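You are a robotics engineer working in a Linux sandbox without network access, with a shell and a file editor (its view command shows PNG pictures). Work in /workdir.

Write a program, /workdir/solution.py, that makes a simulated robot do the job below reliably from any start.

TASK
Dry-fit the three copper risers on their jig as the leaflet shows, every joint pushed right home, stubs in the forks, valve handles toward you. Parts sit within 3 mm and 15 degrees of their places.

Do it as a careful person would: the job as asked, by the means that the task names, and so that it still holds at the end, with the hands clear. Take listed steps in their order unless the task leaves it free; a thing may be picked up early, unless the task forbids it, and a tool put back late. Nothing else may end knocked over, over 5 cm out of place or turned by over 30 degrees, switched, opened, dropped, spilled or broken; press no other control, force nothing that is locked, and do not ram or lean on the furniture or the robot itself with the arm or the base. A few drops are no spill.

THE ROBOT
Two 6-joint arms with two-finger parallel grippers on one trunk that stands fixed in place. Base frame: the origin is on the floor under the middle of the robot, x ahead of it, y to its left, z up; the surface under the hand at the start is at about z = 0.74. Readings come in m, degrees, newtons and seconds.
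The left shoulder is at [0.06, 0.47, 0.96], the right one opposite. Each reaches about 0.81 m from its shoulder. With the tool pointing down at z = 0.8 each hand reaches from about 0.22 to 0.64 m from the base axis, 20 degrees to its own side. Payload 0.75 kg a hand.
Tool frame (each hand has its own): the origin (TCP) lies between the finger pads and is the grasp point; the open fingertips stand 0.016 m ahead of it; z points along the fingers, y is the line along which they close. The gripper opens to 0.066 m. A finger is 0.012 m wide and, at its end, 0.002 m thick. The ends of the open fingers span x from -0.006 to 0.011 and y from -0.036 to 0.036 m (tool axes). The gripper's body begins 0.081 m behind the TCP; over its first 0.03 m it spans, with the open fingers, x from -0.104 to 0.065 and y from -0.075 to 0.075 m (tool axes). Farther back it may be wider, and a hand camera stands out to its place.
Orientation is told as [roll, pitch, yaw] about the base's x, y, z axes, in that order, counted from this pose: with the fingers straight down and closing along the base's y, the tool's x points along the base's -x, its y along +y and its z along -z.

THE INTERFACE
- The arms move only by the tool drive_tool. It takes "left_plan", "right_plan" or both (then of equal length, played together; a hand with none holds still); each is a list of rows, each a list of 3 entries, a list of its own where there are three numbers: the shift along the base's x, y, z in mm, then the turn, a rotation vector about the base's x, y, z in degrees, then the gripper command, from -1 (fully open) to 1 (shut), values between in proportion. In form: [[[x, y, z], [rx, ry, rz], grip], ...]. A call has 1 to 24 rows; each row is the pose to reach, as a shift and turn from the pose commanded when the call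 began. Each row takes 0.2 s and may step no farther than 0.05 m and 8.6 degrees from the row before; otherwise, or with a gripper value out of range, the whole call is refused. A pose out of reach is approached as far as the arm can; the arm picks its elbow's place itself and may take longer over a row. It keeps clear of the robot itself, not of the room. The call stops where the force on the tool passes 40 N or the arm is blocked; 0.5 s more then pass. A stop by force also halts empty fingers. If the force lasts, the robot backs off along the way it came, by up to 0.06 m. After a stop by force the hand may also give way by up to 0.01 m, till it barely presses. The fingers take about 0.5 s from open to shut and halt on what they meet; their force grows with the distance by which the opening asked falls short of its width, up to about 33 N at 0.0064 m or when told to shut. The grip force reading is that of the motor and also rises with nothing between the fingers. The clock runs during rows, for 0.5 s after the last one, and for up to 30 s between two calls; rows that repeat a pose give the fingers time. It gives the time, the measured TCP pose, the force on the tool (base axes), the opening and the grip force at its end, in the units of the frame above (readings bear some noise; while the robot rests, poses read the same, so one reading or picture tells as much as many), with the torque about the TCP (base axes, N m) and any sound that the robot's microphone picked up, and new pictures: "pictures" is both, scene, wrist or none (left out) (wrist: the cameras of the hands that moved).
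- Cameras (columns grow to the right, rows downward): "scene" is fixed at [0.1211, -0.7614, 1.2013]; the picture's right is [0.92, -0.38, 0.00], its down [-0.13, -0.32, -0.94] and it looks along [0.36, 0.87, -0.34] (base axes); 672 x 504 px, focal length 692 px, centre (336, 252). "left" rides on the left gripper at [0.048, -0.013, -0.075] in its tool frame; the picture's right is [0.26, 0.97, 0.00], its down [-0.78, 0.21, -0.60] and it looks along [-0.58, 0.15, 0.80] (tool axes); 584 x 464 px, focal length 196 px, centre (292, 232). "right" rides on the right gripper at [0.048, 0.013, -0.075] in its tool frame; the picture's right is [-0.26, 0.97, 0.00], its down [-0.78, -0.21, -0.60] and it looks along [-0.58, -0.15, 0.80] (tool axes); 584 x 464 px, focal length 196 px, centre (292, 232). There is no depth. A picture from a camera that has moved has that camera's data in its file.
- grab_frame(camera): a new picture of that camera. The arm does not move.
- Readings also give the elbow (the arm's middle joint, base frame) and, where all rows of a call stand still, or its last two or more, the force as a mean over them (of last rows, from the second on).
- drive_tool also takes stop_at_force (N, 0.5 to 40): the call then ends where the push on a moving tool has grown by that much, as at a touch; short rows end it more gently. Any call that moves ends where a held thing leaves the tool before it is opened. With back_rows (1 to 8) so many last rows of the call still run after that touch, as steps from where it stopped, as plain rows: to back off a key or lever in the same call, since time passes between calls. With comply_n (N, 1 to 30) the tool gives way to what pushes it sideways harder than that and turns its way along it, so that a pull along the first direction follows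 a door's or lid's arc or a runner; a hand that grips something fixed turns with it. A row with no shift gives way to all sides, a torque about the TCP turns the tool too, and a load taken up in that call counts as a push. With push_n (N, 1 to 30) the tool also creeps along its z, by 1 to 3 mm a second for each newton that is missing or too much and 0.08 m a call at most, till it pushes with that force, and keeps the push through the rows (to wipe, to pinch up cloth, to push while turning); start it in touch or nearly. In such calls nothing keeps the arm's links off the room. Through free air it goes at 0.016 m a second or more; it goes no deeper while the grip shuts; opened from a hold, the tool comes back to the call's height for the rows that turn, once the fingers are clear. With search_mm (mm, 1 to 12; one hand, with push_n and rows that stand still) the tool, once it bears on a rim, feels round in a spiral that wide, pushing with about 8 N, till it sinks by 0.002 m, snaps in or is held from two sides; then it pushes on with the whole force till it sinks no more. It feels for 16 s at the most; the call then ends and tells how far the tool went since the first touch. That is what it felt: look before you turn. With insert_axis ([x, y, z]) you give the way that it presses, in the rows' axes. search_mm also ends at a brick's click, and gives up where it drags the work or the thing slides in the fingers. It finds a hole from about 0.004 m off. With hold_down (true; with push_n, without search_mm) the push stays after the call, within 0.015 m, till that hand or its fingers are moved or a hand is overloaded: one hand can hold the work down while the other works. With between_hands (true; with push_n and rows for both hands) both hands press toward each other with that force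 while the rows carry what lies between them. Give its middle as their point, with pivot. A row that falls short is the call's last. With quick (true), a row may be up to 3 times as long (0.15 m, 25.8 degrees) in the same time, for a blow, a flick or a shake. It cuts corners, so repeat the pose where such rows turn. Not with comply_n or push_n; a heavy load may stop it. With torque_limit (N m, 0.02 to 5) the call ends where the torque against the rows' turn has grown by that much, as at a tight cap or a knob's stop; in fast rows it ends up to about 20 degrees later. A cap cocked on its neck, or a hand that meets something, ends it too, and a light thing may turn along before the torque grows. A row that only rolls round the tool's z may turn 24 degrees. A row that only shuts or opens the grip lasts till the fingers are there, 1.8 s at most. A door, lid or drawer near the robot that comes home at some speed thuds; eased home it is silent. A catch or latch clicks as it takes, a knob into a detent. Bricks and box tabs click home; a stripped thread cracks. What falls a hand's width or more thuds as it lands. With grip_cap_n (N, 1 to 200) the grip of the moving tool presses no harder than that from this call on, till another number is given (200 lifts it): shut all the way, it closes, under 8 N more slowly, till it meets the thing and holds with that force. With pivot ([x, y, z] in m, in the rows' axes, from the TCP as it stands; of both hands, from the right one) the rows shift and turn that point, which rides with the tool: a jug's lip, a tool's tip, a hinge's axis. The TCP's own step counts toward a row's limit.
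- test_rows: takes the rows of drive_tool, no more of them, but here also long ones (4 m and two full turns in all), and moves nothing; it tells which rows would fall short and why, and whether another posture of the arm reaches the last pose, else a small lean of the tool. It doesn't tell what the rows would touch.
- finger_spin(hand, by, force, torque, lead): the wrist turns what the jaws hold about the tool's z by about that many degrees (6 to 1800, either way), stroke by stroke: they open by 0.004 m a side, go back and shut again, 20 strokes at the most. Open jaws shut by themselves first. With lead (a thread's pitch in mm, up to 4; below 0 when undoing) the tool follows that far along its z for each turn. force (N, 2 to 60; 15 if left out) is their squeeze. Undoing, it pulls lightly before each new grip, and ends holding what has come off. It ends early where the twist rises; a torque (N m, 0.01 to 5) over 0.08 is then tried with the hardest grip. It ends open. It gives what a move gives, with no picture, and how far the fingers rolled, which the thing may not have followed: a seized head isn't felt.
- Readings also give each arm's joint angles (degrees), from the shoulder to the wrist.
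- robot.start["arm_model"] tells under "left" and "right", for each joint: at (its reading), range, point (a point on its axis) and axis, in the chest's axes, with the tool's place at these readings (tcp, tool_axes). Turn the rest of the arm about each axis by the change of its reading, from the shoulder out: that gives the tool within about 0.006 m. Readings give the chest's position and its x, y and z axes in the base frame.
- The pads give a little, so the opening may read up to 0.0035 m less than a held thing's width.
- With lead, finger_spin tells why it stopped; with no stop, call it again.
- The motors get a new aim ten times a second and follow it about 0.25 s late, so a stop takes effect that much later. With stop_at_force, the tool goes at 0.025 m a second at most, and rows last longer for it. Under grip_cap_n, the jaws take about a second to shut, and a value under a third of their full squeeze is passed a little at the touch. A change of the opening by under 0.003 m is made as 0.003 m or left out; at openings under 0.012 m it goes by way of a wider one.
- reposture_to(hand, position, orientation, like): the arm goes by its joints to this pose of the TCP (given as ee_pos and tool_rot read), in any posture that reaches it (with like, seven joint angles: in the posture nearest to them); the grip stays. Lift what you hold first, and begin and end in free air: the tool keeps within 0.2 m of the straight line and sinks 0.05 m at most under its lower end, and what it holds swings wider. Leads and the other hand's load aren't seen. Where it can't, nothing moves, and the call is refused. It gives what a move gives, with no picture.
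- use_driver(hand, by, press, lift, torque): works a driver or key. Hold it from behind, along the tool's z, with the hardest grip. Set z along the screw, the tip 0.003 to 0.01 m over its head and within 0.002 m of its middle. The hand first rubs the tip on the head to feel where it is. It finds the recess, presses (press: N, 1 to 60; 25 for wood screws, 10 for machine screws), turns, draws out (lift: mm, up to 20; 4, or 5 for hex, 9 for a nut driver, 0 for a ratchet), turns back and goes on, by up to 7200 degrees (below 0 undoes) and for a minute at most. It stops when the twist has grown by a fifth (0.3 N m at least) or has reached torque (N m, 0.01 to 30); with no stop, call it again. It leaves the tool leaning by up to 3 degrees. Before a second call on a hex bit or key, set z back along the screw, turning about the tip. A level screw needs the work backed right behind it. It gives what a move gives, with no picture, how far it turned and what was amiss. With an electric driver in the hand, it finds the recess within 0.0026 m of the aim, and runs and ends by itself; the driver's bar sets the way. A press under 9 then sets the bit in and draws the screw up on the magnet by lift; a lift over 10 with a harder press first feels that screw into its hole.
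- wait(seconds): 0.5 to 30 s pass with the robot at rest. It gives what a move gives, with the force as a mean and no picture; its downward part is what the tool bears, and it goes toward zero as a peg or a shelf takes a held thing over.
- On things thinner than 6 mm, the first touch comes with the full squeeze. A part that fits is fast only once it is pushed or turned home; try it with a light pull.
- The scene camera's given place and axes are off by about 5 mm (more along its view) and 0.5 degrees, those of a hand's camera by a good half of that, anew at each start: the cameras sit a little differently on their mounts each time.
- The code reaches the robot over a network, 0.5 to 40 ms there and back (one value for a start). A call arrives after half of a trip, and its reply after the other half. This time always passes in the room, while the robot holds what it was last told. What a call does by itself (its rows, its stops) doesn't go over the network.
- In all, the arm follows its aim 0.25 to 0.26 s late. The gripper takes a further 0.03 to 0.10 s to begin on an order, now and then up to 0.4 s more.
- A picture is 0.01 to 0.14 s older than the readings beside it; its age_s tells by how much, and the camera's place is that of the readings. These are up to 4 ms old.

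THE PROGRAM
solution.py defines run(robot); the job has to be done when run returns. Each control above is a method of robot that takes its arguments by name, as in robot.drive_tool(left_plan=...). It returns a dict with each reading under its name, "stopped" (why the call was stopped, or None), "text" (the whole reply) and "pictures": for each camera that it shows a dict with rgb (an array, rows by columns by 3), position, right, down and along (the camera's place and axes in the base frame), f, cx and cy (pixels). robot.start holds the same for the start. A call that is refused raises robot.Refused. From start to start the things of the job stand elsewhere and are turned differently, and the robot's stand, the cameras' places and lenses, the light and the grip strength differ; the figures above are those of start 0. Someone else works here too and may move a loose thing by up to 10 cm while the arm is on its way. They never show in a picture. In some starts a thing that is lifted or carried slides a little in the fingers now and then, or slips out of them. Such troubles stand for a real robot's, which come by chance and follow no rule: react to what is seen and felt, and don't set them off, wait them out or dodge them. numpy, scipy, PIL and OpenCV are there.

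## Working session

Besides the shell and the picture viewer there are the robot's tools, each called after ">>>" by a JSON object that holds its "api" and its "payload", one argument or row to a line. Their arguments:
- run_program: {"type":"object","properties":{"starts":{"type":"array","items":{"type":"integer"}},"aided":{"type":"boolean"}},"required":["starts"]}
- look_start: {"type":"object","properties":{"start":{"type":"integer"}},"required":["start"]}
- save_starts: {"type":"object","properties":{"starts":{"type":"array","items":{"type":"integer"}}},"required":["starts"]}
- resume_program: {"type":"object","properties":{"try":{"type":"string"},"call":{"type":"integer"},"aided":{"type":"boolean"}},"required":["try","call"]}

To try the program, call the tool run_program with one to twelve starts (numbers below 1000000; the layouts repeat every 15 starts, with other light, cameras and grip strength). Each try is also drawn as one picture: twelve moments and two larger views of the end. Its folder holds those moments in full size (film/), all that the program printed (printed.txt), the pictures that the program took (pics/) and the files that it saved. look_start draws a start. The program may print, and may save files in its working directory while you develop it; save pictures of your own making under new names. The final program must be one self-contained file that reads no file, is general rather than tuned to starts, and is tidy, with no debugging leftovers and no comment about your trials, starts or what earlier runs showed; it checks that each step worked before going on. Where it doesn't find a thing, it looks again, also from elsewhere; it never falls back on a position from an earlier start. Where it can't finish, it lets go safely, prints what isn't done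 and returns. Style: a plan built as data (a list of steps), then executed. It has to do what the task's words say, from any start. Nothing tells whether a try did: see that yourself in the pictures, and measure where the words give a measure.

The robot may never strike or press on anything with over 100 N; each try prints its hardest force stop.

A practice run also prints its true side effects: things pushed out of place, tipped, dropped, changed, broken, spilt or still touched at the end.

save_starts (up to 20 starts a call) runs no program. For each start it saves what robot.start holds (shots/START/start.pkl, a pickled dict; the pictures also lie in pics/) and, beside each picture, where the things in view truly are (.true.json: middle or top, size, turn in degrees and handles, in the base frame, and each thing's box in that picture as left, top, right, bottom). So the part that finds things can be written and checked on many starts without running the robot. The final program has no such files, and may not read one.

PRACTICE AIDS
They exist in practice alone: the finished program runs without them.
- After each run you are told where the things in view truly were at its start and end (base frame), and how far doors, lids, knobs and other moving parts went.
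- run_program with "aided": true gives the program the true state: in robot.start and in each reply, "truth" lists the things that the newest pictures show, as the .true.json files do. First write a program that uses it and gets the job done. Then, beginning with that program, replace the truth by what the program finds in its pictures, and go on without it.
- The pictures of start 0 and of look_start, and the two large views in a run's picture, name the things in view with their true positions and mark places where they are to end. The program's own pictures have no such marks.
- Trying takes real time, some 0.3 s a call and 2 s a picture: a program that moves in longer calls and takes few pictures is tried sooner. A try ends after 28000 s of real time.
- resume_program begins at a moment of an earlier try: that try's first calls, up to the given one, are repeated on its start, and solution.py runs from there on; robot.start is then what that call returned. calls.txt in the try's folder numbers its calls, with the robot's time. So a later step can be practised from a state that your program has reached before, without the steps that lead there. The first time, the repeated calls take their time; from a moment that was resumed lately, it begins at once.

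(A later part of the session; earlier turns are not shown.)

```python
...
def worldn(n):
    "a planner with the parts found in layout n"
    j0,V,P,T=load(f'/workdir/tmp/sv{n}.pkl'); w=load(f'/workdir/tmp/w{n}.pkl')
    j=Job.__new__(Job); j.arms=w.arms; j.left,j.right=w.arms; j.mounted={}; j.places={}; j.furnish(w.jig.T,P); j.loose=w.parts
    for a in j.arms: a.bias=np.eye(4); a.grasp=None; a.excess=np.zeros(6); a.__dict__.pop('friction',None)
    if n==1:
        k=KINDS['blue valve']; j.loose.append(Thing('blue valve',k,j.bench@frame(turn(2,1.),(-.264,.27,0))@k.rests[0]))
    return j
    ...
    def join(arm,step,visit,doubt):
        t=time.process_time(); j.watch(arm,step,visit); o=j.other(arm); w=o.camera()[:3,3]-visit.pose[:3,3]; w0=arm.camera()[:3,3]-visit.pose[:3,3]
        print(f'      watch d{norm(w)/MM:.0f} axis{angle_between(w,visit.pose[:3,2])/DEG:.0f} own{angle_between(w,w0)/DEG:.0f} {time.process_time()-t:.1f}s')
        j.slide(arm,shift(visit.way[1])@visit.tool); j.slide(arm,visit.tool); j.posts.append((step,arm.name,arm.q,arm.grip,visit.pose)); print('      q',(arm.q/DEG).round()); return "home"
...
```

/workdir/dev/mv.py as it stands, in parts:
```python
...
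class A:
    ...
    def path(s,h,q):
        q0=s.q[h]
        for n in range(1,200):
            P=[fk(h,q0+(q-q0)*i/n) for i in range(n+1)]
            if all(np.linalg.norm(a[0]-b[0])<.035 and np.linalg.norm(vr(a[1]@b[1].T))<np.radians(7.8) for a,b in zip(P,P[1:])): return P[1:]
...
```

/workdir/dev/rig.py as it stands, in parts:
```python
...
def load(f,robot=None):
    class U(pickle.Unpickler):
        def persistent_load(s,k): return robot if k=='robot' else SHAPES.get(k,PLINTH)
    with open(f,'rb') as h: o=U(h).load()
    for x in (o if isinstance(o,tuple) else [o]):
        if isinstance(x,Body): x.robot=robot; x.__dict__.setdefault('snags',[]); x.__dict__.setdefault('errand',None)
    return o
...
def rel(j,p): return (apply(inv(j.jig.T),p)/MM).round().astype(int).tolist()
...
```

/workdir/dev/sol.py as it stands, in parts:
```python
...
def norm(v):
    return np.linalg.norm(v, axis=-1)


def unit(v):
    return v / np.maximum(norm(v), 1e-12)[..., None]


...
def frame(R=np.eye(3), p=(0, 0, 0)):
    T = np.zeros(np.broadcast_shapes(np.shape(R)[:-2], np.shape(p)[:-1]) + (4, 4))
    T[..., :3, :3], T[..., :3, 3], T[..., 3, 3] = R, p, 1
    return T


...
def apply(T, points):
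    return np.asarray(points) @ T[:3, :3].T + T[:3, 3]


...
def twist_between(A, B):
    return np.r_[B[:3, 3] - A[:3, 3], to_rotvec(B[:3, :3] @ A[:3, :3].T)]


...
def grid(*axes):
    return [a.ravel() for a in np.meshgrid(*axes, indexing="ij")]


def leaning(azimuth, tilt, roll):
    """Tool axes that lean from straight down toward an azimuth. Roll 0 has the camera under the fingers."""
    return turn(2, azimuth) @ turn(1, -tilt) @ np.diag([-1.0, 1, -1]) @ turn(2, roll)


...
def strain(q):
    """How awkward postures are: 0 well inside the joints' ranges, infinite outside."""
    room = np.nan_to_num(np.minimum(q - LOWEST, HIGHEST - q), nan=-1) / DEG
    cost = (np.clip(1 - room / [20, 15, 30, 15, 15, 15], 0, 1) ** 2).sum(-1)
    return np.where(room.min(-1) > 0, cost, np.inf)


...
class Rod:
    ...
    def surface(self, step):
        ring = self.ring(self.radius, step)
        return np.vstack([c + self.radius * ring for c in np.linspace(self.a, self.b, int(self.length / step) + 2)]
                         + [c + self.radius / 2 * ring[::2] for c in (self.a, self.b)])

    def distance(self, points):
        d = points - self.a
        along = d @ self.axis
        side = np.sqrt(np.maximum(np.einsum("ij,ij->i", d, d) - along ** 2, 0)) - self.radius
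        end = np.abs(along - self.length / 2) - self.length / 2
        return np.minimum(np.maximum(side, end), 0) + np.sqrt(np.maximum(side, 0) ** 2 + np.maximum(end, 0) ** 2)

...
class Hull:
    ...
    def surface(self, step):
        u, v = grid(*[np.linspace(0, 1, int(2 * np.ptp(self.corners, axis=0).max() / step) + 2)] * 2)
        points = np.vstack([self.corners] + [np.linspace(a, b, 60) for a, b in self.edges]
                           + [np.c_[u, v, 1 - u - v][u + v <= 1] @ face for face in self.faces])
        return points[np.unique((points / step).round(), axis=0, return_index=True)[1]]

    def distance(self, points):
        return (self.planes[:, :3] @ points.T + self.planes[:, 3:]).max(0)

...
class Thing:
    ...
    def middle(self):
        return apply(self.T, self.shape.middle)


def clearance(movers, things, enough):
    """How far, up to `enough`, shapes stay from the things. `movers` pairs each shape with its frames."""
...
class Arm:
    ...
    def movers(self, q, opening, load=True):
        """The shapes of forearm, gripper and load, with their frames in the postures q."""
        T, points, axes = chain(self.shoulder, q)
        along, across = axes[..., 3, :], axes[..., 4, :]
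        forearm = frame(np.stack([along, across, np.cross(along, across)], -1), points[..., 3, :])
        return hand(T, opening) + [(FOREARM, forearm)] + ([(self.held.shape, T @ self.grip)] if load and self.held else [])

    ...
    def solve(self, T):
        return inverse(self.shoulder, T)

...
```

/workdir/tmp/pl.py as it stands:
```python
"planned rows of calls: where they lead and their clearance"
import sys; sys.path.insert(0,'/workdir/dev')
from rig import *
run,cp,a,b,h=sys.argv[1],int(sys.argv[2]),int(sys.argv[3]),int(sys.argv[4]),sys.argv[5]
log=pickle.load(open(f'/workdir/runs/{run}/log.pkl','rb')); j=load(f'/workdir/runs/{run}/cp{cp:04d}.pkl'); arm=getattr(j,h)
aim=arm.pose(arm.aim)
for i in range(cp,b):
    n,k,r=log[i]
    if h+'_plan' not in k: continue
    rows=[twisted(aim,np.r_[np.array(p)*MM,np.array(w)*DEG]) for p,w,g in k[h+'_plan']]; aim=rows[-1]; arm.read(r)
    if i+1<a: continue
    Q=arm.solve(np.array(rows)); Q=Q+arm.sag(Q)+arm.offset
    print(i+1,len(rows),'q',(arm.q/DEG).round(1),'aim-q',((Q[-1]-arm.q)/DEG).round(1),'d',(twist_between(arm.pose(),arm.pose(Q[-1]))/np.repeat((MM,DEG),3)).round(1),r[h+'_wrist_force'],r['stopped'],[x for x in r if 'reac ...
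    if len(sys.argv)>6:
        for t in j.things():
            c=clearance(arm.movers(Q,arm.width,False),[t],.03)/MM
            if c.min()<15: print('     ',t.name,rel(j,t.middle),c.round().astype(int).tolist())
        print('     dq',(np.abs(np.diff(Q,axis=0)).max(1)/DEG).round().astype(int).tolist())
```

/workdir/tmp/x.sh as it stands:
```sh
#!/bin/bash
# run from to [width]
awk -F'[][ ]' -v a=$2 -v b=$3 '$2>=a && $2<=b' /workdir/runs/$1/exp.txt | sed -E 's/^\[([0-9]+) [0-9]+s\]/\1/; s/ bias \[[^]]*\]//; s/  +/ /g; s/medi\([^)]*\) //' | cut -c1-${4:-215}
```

```bash
cd /workdir && tmp/x.sh 042_start24 915 1094 | grep -E "sight|width|take"; python3 - <<'EOF'
import pickle,numpy as np
log=pickle.load(open('/workdir/runs/042_start24/log.pkl','rb')); last=None
for i,(n,k,r) in enumerate(log):
    T=[t for t in r.get('truth') or [] if 'red' in t['name'] or 'arrester' in t['name']]
    s=[(t['name'][:5],(np.array(t['centre'])*1e3).round().tolist(),t['tilt'],round(t['yaw'])) for t in T]
    if T and s!=last and (i>825 or i<140): print(i+1,n[:4],[x[0] for x in k if 'plan' in x],s,r.get('left_width'),r.get('right_width'))
    if T: last=s
EOF
ls runs/042_start24/*_s.jpg | tail -8
```

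```text
915 take red valve@[-174, -206] R c6.5 hold[0, 0, 20] d2 az-109/t1/r150 > az-20/t0/r-155 STAGE[-240, 0, 6]
918 sight True 0.47 [-0.8 -0.1 -0.1] [-0. 0. 0.] [ 467.7 -260.9 764.8] red (471,-256,764 t9 y176)
922 width 0.023
928 take red valve@[-239, 0] L c6.3 hold[0, 0, 43] d12 az-75/t70/r0 > az-16/t70/r-0
934 sight True 0.39 [0.5 0.3 1.2] [-0. -2. -3.] [406.4 -53.4 765.2] red (407,-49,764 t9 y-151)
941 RECOVER a red valve is not where it was ['work', 'mount', 'fetch', 'take', 'grip']
952 take red valve@[-238, -3] L c6.0 hold[0, 0, 43] d12 az-72/t70/r1 > az-16/t70/r-0
956 sight True 0.55 [-0.6 -1.5 0.9] [ 0. 0. -2.] [406.3 -58.8 765.9] red (407,-53,765 t0 y-147)
961 RECOVER a red valve is not where it was ['work', 'mount', 'fetch', 'take', 'grip']
973 take red valve@[-243, -1] L c6.9 hold[0, 0, 43] d12 az-68/t61/r1 > az-16/t60/r-0
977 sight True 0.49 [ 0.9 -1.1 0.7] [ 1. -1. -1.] [402.6 -56.9 764.8] red (404,-53,764 t9 y-142)
982 RECOVER a red valve is not where it was ['work', 'mount', 'fetch', 'take', 'grip']
994 take red valve@[-240, -6] L c7.3 hold[0, 0, 43] d12 az-63/t60/r0 > az-16/t60/r-0
998 sight True 0.50 [ 1.5 -4. 0.2] [1. 0. 0.] [406.5 -64.5 765.1] red (406,-57,765 t0 y-137)
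1004 RECOVER a red valve is not where it was ['work', 'mount', 'fetch', 'take', 'grip']
1081 take red valve@[-244, -9] L c7.5 hold[-29, 0, 38] d12 az-41/t60/r1 > az-1/t60/r-0
1085 sight True 0.49 [ 4.2 -3.3 0.7] [-0. -0. 2.] [404.6 -66.4 764.9] red (403,-59,764 t9 y-130)
1 driv ['l', 'r'] [('red-h', [471.0, -259.0, 765.0], 0, 176), ('water', [539.0, 38.0, 780.0], 0, 40)] 0.0659 0.0659
87 driv ['l'] [('red-h', [471.0, -259.0, 765.0], 0, 176), ('water', [539.0, 39.0, 822.0], 0, 40)] 0.0257 0.0269
88 driv ['l'] [('red-h', [471.0, -259.0, 765.0], 0, 176), ('water', [415.0, 230.0, 822.0], 1, 90)] 0.0257 0.0269
89 driv ['l'] [('red-h', [471.0, -259.0, 765.0], 0, 176), ('water', [415.0, 229.0, 782.0], 1, 90)] 0.0257 0.0269
90 driv ['l'] [('red-h', [471.0, -259.0, 765.0], 0, 176), ('water', [416.0, 230.0, 780.0], 0, 90)] 0.0257 0.0269
91 driv ['l'] [('red-h', [471.0, -259.0, 765.0], 0, 176), ('water', [417.0, 230.0, 780.0], 0, 90)] 0.0257 0.0269
921 driv ['r'] [('red-h', [471.0, -256.0, 765.0], 9, 176), ('water', [424.0, 224.0, 753.0], 90, 68)] 0.0277 0.023
922 driv ['r'] [('red-h', [470.0, -256.0, 808.0], 9, 176), ('water', [424.0, 224.0, 753.0], 90, 68)] 0.0277 0.023
923 driv ['r'] [('red-h', [404.0, -52.0, 811.0], 8, -151), ('water', [424.0, 224.0, 753.0], 90, 68)] 0.0277 0.023
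924 driv ['r'] [('red-h', [405.0, -50.0, 770.0], 8, -151), ('water', [424.0, 224.0, 753.0], 90, 68)] 0.0277 0.023
925 driv ['r'] [('red-h', [407.0, -50.0, 764.0], 8, -151), ('water', [424.0, 224.0, 753.0], 90, 68)] 0.0277 0.023
926 driv ['r'] [('red-h', [407.0, -50.0, 765.0], 7, -151), ('water', [424.0, 224.0, 753.0], 90, 68)] 0.0277 0.023
927 driv ['r'] [('red-h', [407.0, -49.0, 764.0], 9, -151), ('water', [424.0, 224.0, 753.0], 90, 68)] 0.0277 0.0363
938 driv ['l'] [('red-h', [406.0, -51.0, 765.0], 6, -147), ('water', [424.0, 224.0, 753.0], 90, 68)] 0.025 0.0363
940 driv ['l'] [('red-h', [407.0, -53.0, 765.0], 0, -147), ('water', [424.0, 224.0, 753.0], 90, 68)] 0.0378 0.0363
958 driv ['l'] [('red-h', [406.0, -56.0, 765.0], 2, -142), ('water', [424.0, 224.0, 753.0], 90, 68)] 0.025 0.0363
960 driv ['l'] [('red-h', [404.0, -53.0, 764.0], 9, -142), ('water', [424.0, 224.0, 753.0], 90, 68)] 0.0378 0.0363
979 driv ['l'] [('red-h', [403.0, -55.0, 765.0], 7, -137), ('water', [424.0, 224.0, 753.0], 90, 68)] 0.025 0.0363
981 driv ['l'] [('red-h', [406.0, -57.0, 765.0], 0, -137), ('water', [424.0, 224.0, 753.0], 90, 68)] 0.0378 0.0363
1001 driv ['l'] [('red-h', [406.0, -61.0, 765.0], 3, -130), ('water', [424.0, 224.0, 753.0], 90, 68)] 0.025 0.0363
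1002 driv ['l'] [('red-h', [406.0, -61.0, 766.0], 3, -130), ('water', [424.0, 224.0, 753.0], 90, 68)] 0.025 0.0363
1003 driv ['l'] [('red-h', [403.0, -59.0, 764.0], 9, -130), ('water', [424.0, 224.0, 753.0], 90, 68)] 0.0382 0.0363
1091 driv ['l'] [('red-h', [403.0, -59.0, 764.0], 9, -131), ('water', [424.0, 224.0, 753.0], 90, 68)] 0.0133 0.0363
1092 driv ['l'] [('red-h', [403.0, -60.0, 764.0], 9, -131), ('water', [424.0, 224.0, 753.0], 90, 68)] 0.0133 0.0363
1093 driv ['l'] [('red-h', [403.0, -59.0, 764.0], 9, -131), ('water', [424.0, 224.0, 753.0], 90, 68)] 0.0261 0.0363
runs/042_start24/0808_s.jpg
runs/042_start24/0837_s.jpg
runs/042_start24/0918_s.jpg
runs/042_start24/0934_s.jpg
runs/042_start24/0956_s.jpg
runs/042_start24/0977_s.jpg
runs/042_start24/0998_s.jpg
runs/042_start24/1085_s.jpg
```

```bash
cd /workdir && cat > tmp/moved.py <<'EOF'
"parts that moved while no hand held them"
import sys,pickle,glob,numpy as np
for run in sys.argv[1:]:
  for d in sorted(glob.glob(f'/workdir/runs/{run}')):
    log=pickle.load(open(d+'/log.pkl','rb')); prev=None; lastr=None
    for i,(n,k,r) in enumerate(log):
        T=r.get('truth')
        if 'left_ee_pos' in r: before,lastr=lastr,r
        if not T: continue
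        if prev and before:
            for t in prev:
                c=np.array(t['centre']); same=[u for u in T if u['name']==t['name']]
                gone=[u for u in prev if u['name']==t['name']]
                if len(same)!=len(gone) or c[2]>.787: continue
                u=min(same,key=lambda u:np.linalg.norm(np.array(u['centre'])-c)); new=[u for u in same if min(np.linalg.norm(np.array(u['centre'])-g['centre']) for g in gone)>.002]
                if np.linalg.norm(np.array(u['centre'])-c)>.002 and new:
                    u=min(new,key=lambda u:np.linalg.norm(np.array(u['centre'])-c))
                    near=min(np.linalg.norm(np.array(x[h+'_ee_pos'])-c) for h in('left','right') for x in (before,lastr))
                    if near>.04: print(d.split('/')[-1],i+1,[x[0] for x in k if 'plan' in x],t['name'],(c*1e3).round(),t['tilt'],'->',(np.array(u['centre'])*1e3).round(),u['tilt'],f'{np.linalg.norm(np.array(u["centre"])-c)*1e3:.0f}mm near {near*1e3:.0f}')
        prev=T
EOF
python3 tmp/moved.py '04[012]*' | cut -c1-170
```

```text
040_start10 362 ['r'] long cut tube [ 442. -189.  754.] 91 -> [ 442. -189.  799.] 91 45mm near 45
040_start10 365 ['r'] long cut tube [385.  31. 753.] 91 -> [386.  31. 748.] 90 5mm near 44
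040_start10 476 ['r'] short cut tube [ 396. -109.  762.] 0 -> [ 400. -112.  762.] 0 5mm near 65
040_start13 485 ['r'] long cut tube [436. -35. 774.] 80 -> [440. -38. 762.] 79 13mm near 63
040_start13 486 ['r'] long cut tube [440. -38. 762.] 79 -> [440. -38. 768.] 80 6mm near 70
040_start13 487 ['r'] long cut tube [440. -38. 768.] 80 -> [440. -38. 756.] 80 12mm near 70
040_start13 597 ['r'] bright copper tee [455.  11. 764.] 169 -> [450.  12. 765.] 164 5mm near 46
040_start13 598 ['r'] bright copper tee [450.  12. 765.] 164 -> [435.  23. 749.] 90 25mm near 46
040_start13 599 ['r'] bright copper tee [435.  23. 749.] 90 -> [437.  22. 749.] 90 2mm near 58
040_start2 197 ['l'] red-handled ball valve [434.  43. 765.] 0 -> [352.  60. 764.] 90 84mm near 124
040_start2 282 ['l'] red-handled ball valve [328.  51. 752.] 90 -> [327.  47. 752.] 90 4mm near 49
040_start5 196 ['r'] bright end cap [ 423. -186.  747.] 0 -> [ 360. -164.  747.] 0 67mm near 48
040_start5 383 ['r'] long cut tube [ 526. -142.  754.] 90 -> [ 526. -142.  798.] 90 44mm near 42
040_start5 386 ['r'] long cut tube [486.  70. 753.] 90 -> [486.  69. 749.] 90 4mm near 42
040_start5 433 ['r'] long cut tube [ 590. -140.  754.] 90 -> [ 591. -140.  800.] 90 46mm near 41
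040_start8 1001 ['r'] long cut tube [412. -19. 749.] 91 -> [401.  -1. 748.] 90 21mm near 49
042_start15 650 ['l'] bright end cap [643. 160. 747.] 0 -> [636.  69. 747.] 0 91mm near 57
042_start16 426 ['r'] long cut tube [572. -93. 748.] 90 -> [573. -92. 792.] 90 44mm near 45
042_start21 121 ['r'] bright end cap [425.  62. 747.] 0 -> [378.  52. 747.] 0 48mm near 63
042_start21 122 ['r'] bright end cap [378.  52. 747.] 0 -> [375.  51. 747.] 0 3mm near 86
042_start22 384 ['r'] long cut tube [ 442. -190.  754.] 90 -> [ 441. -191.  799.] 90 45mm near 45
042_start22 388 ['r'] long cut tube [376. -49. 753.] 90 -> [376. -49. 748.] 90 5mm near 43
042_start22 600 ['l'] bright copper elbow [435. -34. 756.] 121 -> [417. -42. 749.] 90 21mm near 118
042_start22 600 ['l'] long cut tube [ 438. -193.  757.] 94 -> [ 413. -266.  748.] 90 78mm near 125
042_start22 600 ['l'] bright end cap [307. -79. 749.] 90 -> [161. -84.  53.] 0 711mm near 154
042_start24 293 ['l'] water hammer arrester [417. 230. 780.] 0 -> [424. 224. 753.] 90 29mm near 71
042_start24 395 ['r'] red-handled ball valve [ 471. -259.  765.] 0 -> [ 471. -256.  764.] 9 3mm near 54
042_start26 369 ['r'] long cut tube [ 461. -280.  748.] 90 -> [ 461. -280.  791.] 90 43mm near 43
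```

```bash
cd /workdir && ls runs/042_start24/cp* | tr '\n' ' ' | sed 's/runs.042_start24.//g'; echo; tmp/x.sh 042_start24 255 300 200 | grep -E "take|==|sight|RECO|search|watch"; tmp/x.sh 042_start24 380 400 200 | grep -E "take|==|sight|RECO|search|watch"; tmp/x.sh 042_start21 100 125 200 | grep -E "take|==|sight|RECO|search|watch"; ls runs/042_start21/cp0[01]*
```

```text
cp0067.pkl cp0081.pkl cp0142.pkl cp0156.pkl cp0187.pkl cp0237.pkl cp0287.pkl cp0340.pkl cp0386.pkl cp0465.pkl cp0515.pkl cp0565.pkl cp0609.pkl cp0646.pkl cp0689.pkl cp0727.pkl cp0803.pkl cp0832.pkl cp0893.pkl cp0915.pkl cp0952.pkl cp0973.pkl cp0994.pkl cp1060.pkl cp1081.pkl cp1094.pkl 
257 sight True 0.67 [-1.1 1. 0.5] [-0. -0. 0.] [444.8 -42.7 765.3] tee(446,-40,765 t0 y10)
266 watch d153 axis72 own82
287 == mount cold tee -> [] clock 654 cpu 91 mem 520
287 take tee@[-237, 158] L c16.0 hold[0, 0, 6] d12 az-86/t50/r1 > az49/t40/r179 STAGE[-260, 150, 7] BLOCK arrester BLOCK arrester
292 sight True 0.48 [ 1.3 -4.8 0.8] [-0. 0. -1.] [410.1 98.9 749.3] tee(409,108,749 t90 y-176)
386 == mount return elbow -> [] clock 849 cpu 103 mem 520
386 take long tube@[-153, -186] R c7.1 hold[0, 0, 61] d12 az-96/t31/r-180 > az9/t31/r-168
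392 sight True 0.80 [-0.1 1.6 0.3] [-0. 0. 0.] [ 490.2 -239.3 749.4] long(493,-235,748 t90 y-5)
398 watch d145 axis72 own78
110 == mount cold medium tube -> [] clock 292 cpu 84 mem 500
110 take medium tube@[-137, 172] L c4.1 hold[0, 0, 38] d12 az-139/t40/r0 > az-83/t40/r0
115 sight True 0.73 [ 0.7 -0.9 0.6] [-0. -0. -0.] [405.5 172.7 780. ] medi(408,172,778 t0 y90)
122 watch d168 axis61 own97
runs/042_start21/cp0066.pkl
runs/042_start21/cp0110.pkl
runs/042_start21/cp0141.pkl
runs/042_start21/cp0190.pkl
```

```bash
cd /workdir && python3 tmp/pl.py 042_start21 110 120 122 right c | cut -c1-200; cat > tmp/far.py <<'EOF'
import sys; sys.path.insert(0,'/workdir/dev')
from ghost import *
for n in range(15):
    j=worldn(n); s=[]
    for p in j.loose:
        d=min(norm((p.middle-a.shoulder)[:2]) for a in j.arms); x,y,_=rel(j,p.middle)
        if d>.68 or x>20: s.append(f'{p.name}({x},{y}) {d*1e3:.0f}')
    print(n,(j.jig.T[:2,3]/MM).round(),'leaflet',rel(j,j.fixtures[3].T[:3,3])[:2],'; '.join(s))
EOF
OMP_NUM_THREADS=1 python3 tmp/far.py; cat tmp/r4.py | head -40
```

```text
121 24 q [ 52.6  50.1  65.8  13.7  32.  -80.5] aim-q [ 0.2  1.1 -0.7  0.1 -0.3 -0.5] d [-0.6  2.1 -7.7 -0.2 -0.1  0.5] [-5.6, -7.3, 2.3] None []
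      jig [-22, 0, 37] [30, 30, 30, 30, 30, 30, 30, 30, 30, 30, 30, 30, 30, 30, 30, 30, 30, 30, 30, 30, 22, 15, 13, 13]
     dq [4, 4, 4, 4, 4, 4, 4, 4, 4, 3, 3, 3, 3, 3, 3, 3, 3, 3, 5, 5, 4, 2, 0]
122 3 q [ 52.6  50.1  65.6  13.8  31.6 -80.7] aim-q [-0.1  0.2 -0.2 -0.   0.3 -0. ] d [ 0.6 -1.  -1.7 -0.2  0.2 -0. ] [2.0, 2.6, -0.3] None []
      jig [-22, 0, 37] [12, 11, 11]
     dq [0, 0]
0 [549.   3.] leaflet [128, -12] cap(99,160) 663; cap(85,-126) 671; long tube(69,-201) 621; red valve(68,-7) 726
1 [542. 104.] leaflet [137, -26] cap(59,-20) 665; arrester(68,-129) 709; long tube(27,-193) 637
2 [599.  95.] leaflet [134, 5] long tube(68,-215) 699; arrester(72,77) 681
3 [545. -46.] leaflet [143, 77] long tube(69,-219) 592; arrester(79,177) 657
4 [603.   4.] leaflet [126, 72] long tube(66,-170) 683; red valve(56,-34) 744
5 [649.  56.] leaflet [136, -7] long tube(32,-216) 696; arrester(68,194) 691
6 [544.   2.] leaflet [58, 8] 
7 [547.  -3.] leaflet [140, -6] cap(57,72) 677; long tube(97,-187) 647
8 [542.   2.] leaflet [145, -19] long tube(41,-196) 592; cap(78,-91) 678; short tube(72,13) 717; short tube(125,288) 631
9 [644. -57.] leaflet [145, 5] long tube(46,-221) 656
10 [541.   2.] leaflet [135, 29] long tube(72,-163) 635
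11 [ 596. -102.] leaflet [142, -17] long tube(80,-156) 650; cap(27,-261) 571; short tube(117,211) 747; arrester(50,76) 735
12 [596.   8.] leaflet [136, 63] long tube(81,-234) 666; arrester(55,49) 721
13 [594.  -2.] leaflet [87, -14] long tube(37,-205) 628; arrester(79,232) 660
14 [592.   4.] leaflet [130, 38] long tube(73,-174) 677; arrester(71,258) 636
import sys; sys.path.insert(0,'/workdir/dev')
from ghost import *
import json
j=worldn(4); part=[p for p in j.loose if p.name=='red valve'][0]; kind=part.shape
print([ (t['name'],t['centre'],t['yaw']) for f in ('scene','left','right') for t in (lambda d:d if isinstance(d,list) else d.get('things',d))(json.load(open(f'/workdir/shots/4/pics/000_{f}.true.json'))) if 'valve' in t['name']], j.jig.T[:3,3])
arm=j.right
for az,tilt,roll in ((36,46,0),(36,46,180),(45,50,0),(45,50,180),(50,58,0),(50,58,180),(52,63,0),(28,50,180),(36,78,0)):
    R=leaning(az*DEG,tilt*DEG,roll*DEG); T=frame(R,apply(part.T,45*MM*Z)-R[:,2]*12*MM)[None]; q=arm.solve(T); out={}
    if np.isnan(q).any(): print(az,tilt,'nan'); continue
    for t in j.things(part):
        for i,(shape,F) in enumerate(arm.movers(q,.033,False)):
            for k,s in enumerate(shape.solids):
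                P=apply(inv(t.T)@F[0],s.surface(3*MM)); d=t.shape.distance(P)
                if d.min()<6*MM: out[t.name,i,k]=(round(d.min()/MM),(P[d.argmin()]/MM).round().astype(int).tolist())
    print(az,tilt,roll,(q[0]/DEG).round(),out)
V=load('/workdir/tmp/sv4.pkl')[1]
V=sorted(V,key=lambda v:norm(v.eye-part.middle)+ (0 if v.frames(part.middle) else 9))[:4]
sheet([crop(v,j.things(),part.middle,220,3) for v in V],2)
```

```bash
cd /workdir && cat > tmp/r5.py <<'EOF'
import sys; sys.path.insert(0,'/workdir/dev')
from ghost import *
def case(n):
    if n=='a': j=worldn(4); return j,[p for p in j.loose if p.name=='red valve'][0],(43,46),.0218
    if n=='b':
        j=load('/workdir/runs/042_start26/cp0066.pkl'); return j,max([p for p in j.loose if p.name=='short tube'],key=lambda p:p.middle[0]),(32,39,42),.0159
    if n=='c':
        j=load('/workdir/runs/042_start15/cp0697.pkl'); return j,[p for p in j.loose if p.name=='cap'][0],(8,11),.0173
if __name__=='__main__':
  for n in 'abc':
    j,part,hs,w=case(n); print(n,rel(j,part.middle),j.jig.T[:2,3])
    things=[t for t in j.things(part) if t not in j.loose]
    for arm in j.arms:
      for mode,rolls in (('level',(0,180)),('roll15',(-15,15,165,195)),('roll30',(-30,30,150,210)),('push',np.arange(0,360,15))):
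        az,ti,ro,h=grid(np.arange(-90,91,3),np.arange(10,85,3),rolls,hs if mode!='push' else (8,))
        R=leaning(az*DEG,ti*DEG,ro*DEG); P=part.T[:3,3]+h[:,None]*MM*Z
        if mode=='push': P=P+(w/2+.004)*np.cross(Z,unit(R[:,:,2]*(1,1,0)))*-arm.sign*RNG.choice([-1,1],(len(P),1))
        T=frame(R,P-R[:,:,2]*12*MM); q=arm.solve(T); ok=np.isfinite(strain(q))
        if not ok.any(): print('  ',arm.name,mode,'no reach'); continue
        idx=np.nonzero(ok)[0]; mv=arm.movers(q[idx],0.002 if mode=='push' else w+.011,False); c=clearance(mv,things,.02)
        b=np.argsort(-c)[:3]; print('  ',arm.name,mode,len(idx),(c>0).sum(),[(az[idx[i]].item(),ti[idx[i]].item(),ro[idx[i]].item(),h[idx[i]].item(),round(c[i]/MM,1).item()) for i in b],(q[idx[b[0]]]/DEG).round())
        if mode=='level': print('        ',[(t.name,round(x/MM).__int__()) for t in j.things(part) if (x:=clearance(arm.movers(q[idx[b[:1]]],w+.011,False),[t],.01)[0])<.008])
EOF
OMP_NUM_THREADS=1 python3 tmp/r5.py
```

```text
a [56, -34, 6] [0.6 0. ]
   left level no reach
   left roll15 no reach
   left roll30 no reach
   left push no reach
   right level 237 0 [(51, 58, 0, 46, -4.4), (51, 58, 0, 43, -4.4), (48, 52, 180, 46, -4.5)] [ 33.  68.  45.  58.  18. -67.]
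         [('jig', -4), ('flange', 6)]
   right roll15 462 0 [(39, 49, 195, 46, -3.3), (51, 61, -15, 43, -4.3), (51, 61, -15, 46, -4.3)] [  37.   69.   38.    4.   24. -171.]
   right roll30 457 0 [(24, 55, 210, 43, -3.9), (24, 55, 210, 46, -3.9), (51, 58, -30, 43, -3.9)] [ 41.  69.  42. -44.  20. -98.]
   right push no reach
b [116, 210, 4] [ 0.6 -0.1]
   left level 284 24 [(-27, 49, 0, 42, 12.5), (-30, 49, 0, 42, 9.2), (-27, 52, 0, 42, 8.5)] [-30.  69.  38.   5.  24.  -6.]
         []
   left roll15 552 53 [(-30, 49, -15, 42, 10.2), (-27, 49, -15, 42, 8.5), (-33, 52, -15, 42, 8.3)] [-29.  69.  38.  -2.  24. -12.]
   left roll30 549 56 [(-27, 49, 30, 42, 8.7), (-30, 49, 30, 42, 8.7), (-21, 52, 30, 42, 8.4)] [-30.  69.  38.   5.  24.  24.]
   left push no reach
   right level no reach
   right roll15 no reach
   right roll30 no reach
   right push no reach
c [92, 70, -11] [0.55 0.  ]
   left level 934 0 [(-42, 43, 0, 11, -5.0), (-15, 46, 0, 11, -5.0), (-48, 40, 0, 8, -5.0)] [-32.  63.  54. -19.  21.  24.]
         [('bench', 4), ('jig', 2), ('furniture', -3), ('flange', 5), ('medium tube', -5), ('tee', -7), ('long tube', 7)]
   left roll15 1822 0 [(-66, 49, 15, 8, -4.7), (-66, 49, 15, 11, -4.8), (-57, 55, -15, 11, -5.0)] [-26.  69.  46. -54.  37.  92.]
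   left roll30 1838 0 [(-60, 40, 30, 11, -1.3), (-60, 40, 210, 11, -1.3), (-63, 43, 210, 11, -1.7)] [-29.  69.  41. -32.  39.  81.]
   left push 5433 5 [(-57, 43, 300, 8, 0.2), (-60, 46, 300, 8, 0.1), (-57, 49, 120, 8, 0.1)] [-28.  69.  43. -36.  34.  -6.]
   right level no reach
   right roll15 no reach
   right roll30 no reach
   right push no reach
```

```bash
cd /workdir && cat > tmp/r6.py <<'EOF'
from r5 import *
j,part,hs,w=case('a'); arm=j.right
az,ti,ro,h=grid(np.arange(0,91,2),np.arange(30,85,2),(0,180),(46,))
R=leaning(az*DEG,ti*DEG,ro*DEG); P=part.T[:3,3]+h[:,None]*MM*Z
T=frame(R,P-R[:,:,2]*12*MM); q=arm.solve(T); idx=np.nonzero(np.isfinite(strain(q)))[0]; rows=[]
for i in idx:
    out={}
    for m,(shape,F) in enumerate(arm.movers(q[i][None],.033,False)):
        for k,s in enumerate(shape.solids):
            S=s.surface(3*MM); Pp=apply(inv(j.jig.T)@F[0],S); d=JIG.distance(Pp)
            if d.min()<4*MM: out[m,k]=(round(d.min()/MM,1).item(),(Pp[d.argmin()]/MM).round().astype(int).tolist(),(S[d.argmin()]/MM).round().astype(int).tolist(),int((d<0).sum()))
    rows.append((sum(v[3] for v in out.values())-min([v[0] for v in out.values()]+[4]),az[i],ti[i],ro[i],(q[i]/DEG).round(),out))
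for r in sorted(rows,key=lambda r:r[0])[:8]: print(*r[1:])
print(twist_between(j.jig.T,part.T)[3:]/DEG)
EOF
cd tmp && OMP_NUM_THREADS=1 python3 r6.py
```

```text
48 52 180 [ 34.  69.  40.  30.  23. 144.] {(0, 0): (-1.5, [-47, -72, 77], [-25, -42, -100], 8), (0, 2): (0.1, [-56, -118, 0], [-110, -17, -85], 0), (0, 3): (-1.9, [-48, -79, 69], [-34, -37, -100], 14)}
50 54 0 [ 33.  69.  41.  39.  21. -47.] {(0, 0): (-1.6, [-48, -71, 77], [20, 47, -100], 11), (0, 1): (1.3, [-45, -95, 55], [47, 28, -100], 0), (0, 3): (-1.9, [-48, -85, 66], [35, 37, -101], 19)}
52 56 0 [ 33.  69.  43.  50.  21. -59.] {(0, 0): (-1.8, [-48, -79, 69], [25, 44, -100], 13), (0, 3): (-2.0, [-48, -91, 63], [35, 37, -104], 18)}
50 56 0 [ 33.  68.  44.  48.  19. -56.] {(0, 0): (-1.9, [-48, -68, 65], [25, 48, -92], 13), (0, 1): (1.5, [-45, -95, 47], [50, 28, -97], 0), (0, 3): (-1.8, [-48, -81, 67], [28, 40, -101], 20)}
46 52 180 [ 35.  69.  41.  26.  21. 149.] {(0, 0): (-1.3, [-47, -70, 77], [-25, -39, -100], 4), (0, 2): (-0.3, [-46, -94, 31], [-71, -22, -85], 4), (0, 3): (-1.9, [-48, -70, 76], [-26, -40, -100], 26)}
50 54 180 [ 33.  69.  41.  39.  21. 133.] {(0, 0): (-2.0, [-48, -73, 71], [-25, -45, -97], 11), (0, 2): (-2.6, [-55, -117, -3], [-107, -22, -85], 8), (0, 3): (-2.0, [-48, -81, 72], [-28, -40, -103], 15)}
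50 58 0 [ 33.  68.  46.  58.  17. -66.] {(0, 0): (-1.8, [-48, -75, 70], [20, 44, -100], 16), (0, 1): (1.3, [-45, -95, 38], [53, 28, -94], 0), (0, 3): (-2.0, [-48, -81, 66], [25, 40, -101], 22)}
54 58 0 [ 32.  69.  43.  59.  22. -69.] {(0, 0): (-1.9, [-48, -74, 61], [25, 51, -92], 20), (0, 3): (-1.3, [-47, -93, 58], [35, 40, -102], 19)}
[  0.33   0.14 104.96]
```

```bash
cd /workdir && ls && wc -l src/*.py
```

```text
build.py
dev
pics
runs
shots
solution.py
src
start0
tmp
   167 src/a_base.py
   371 src/b_shapes.py
   234 src/c_arms.py
   163 src/d_vision.py
   214 src/e_survey.py
   191 src/f_plan.py
   280 src/g_job.py
   467 src/h_work.py
  2087 total
```

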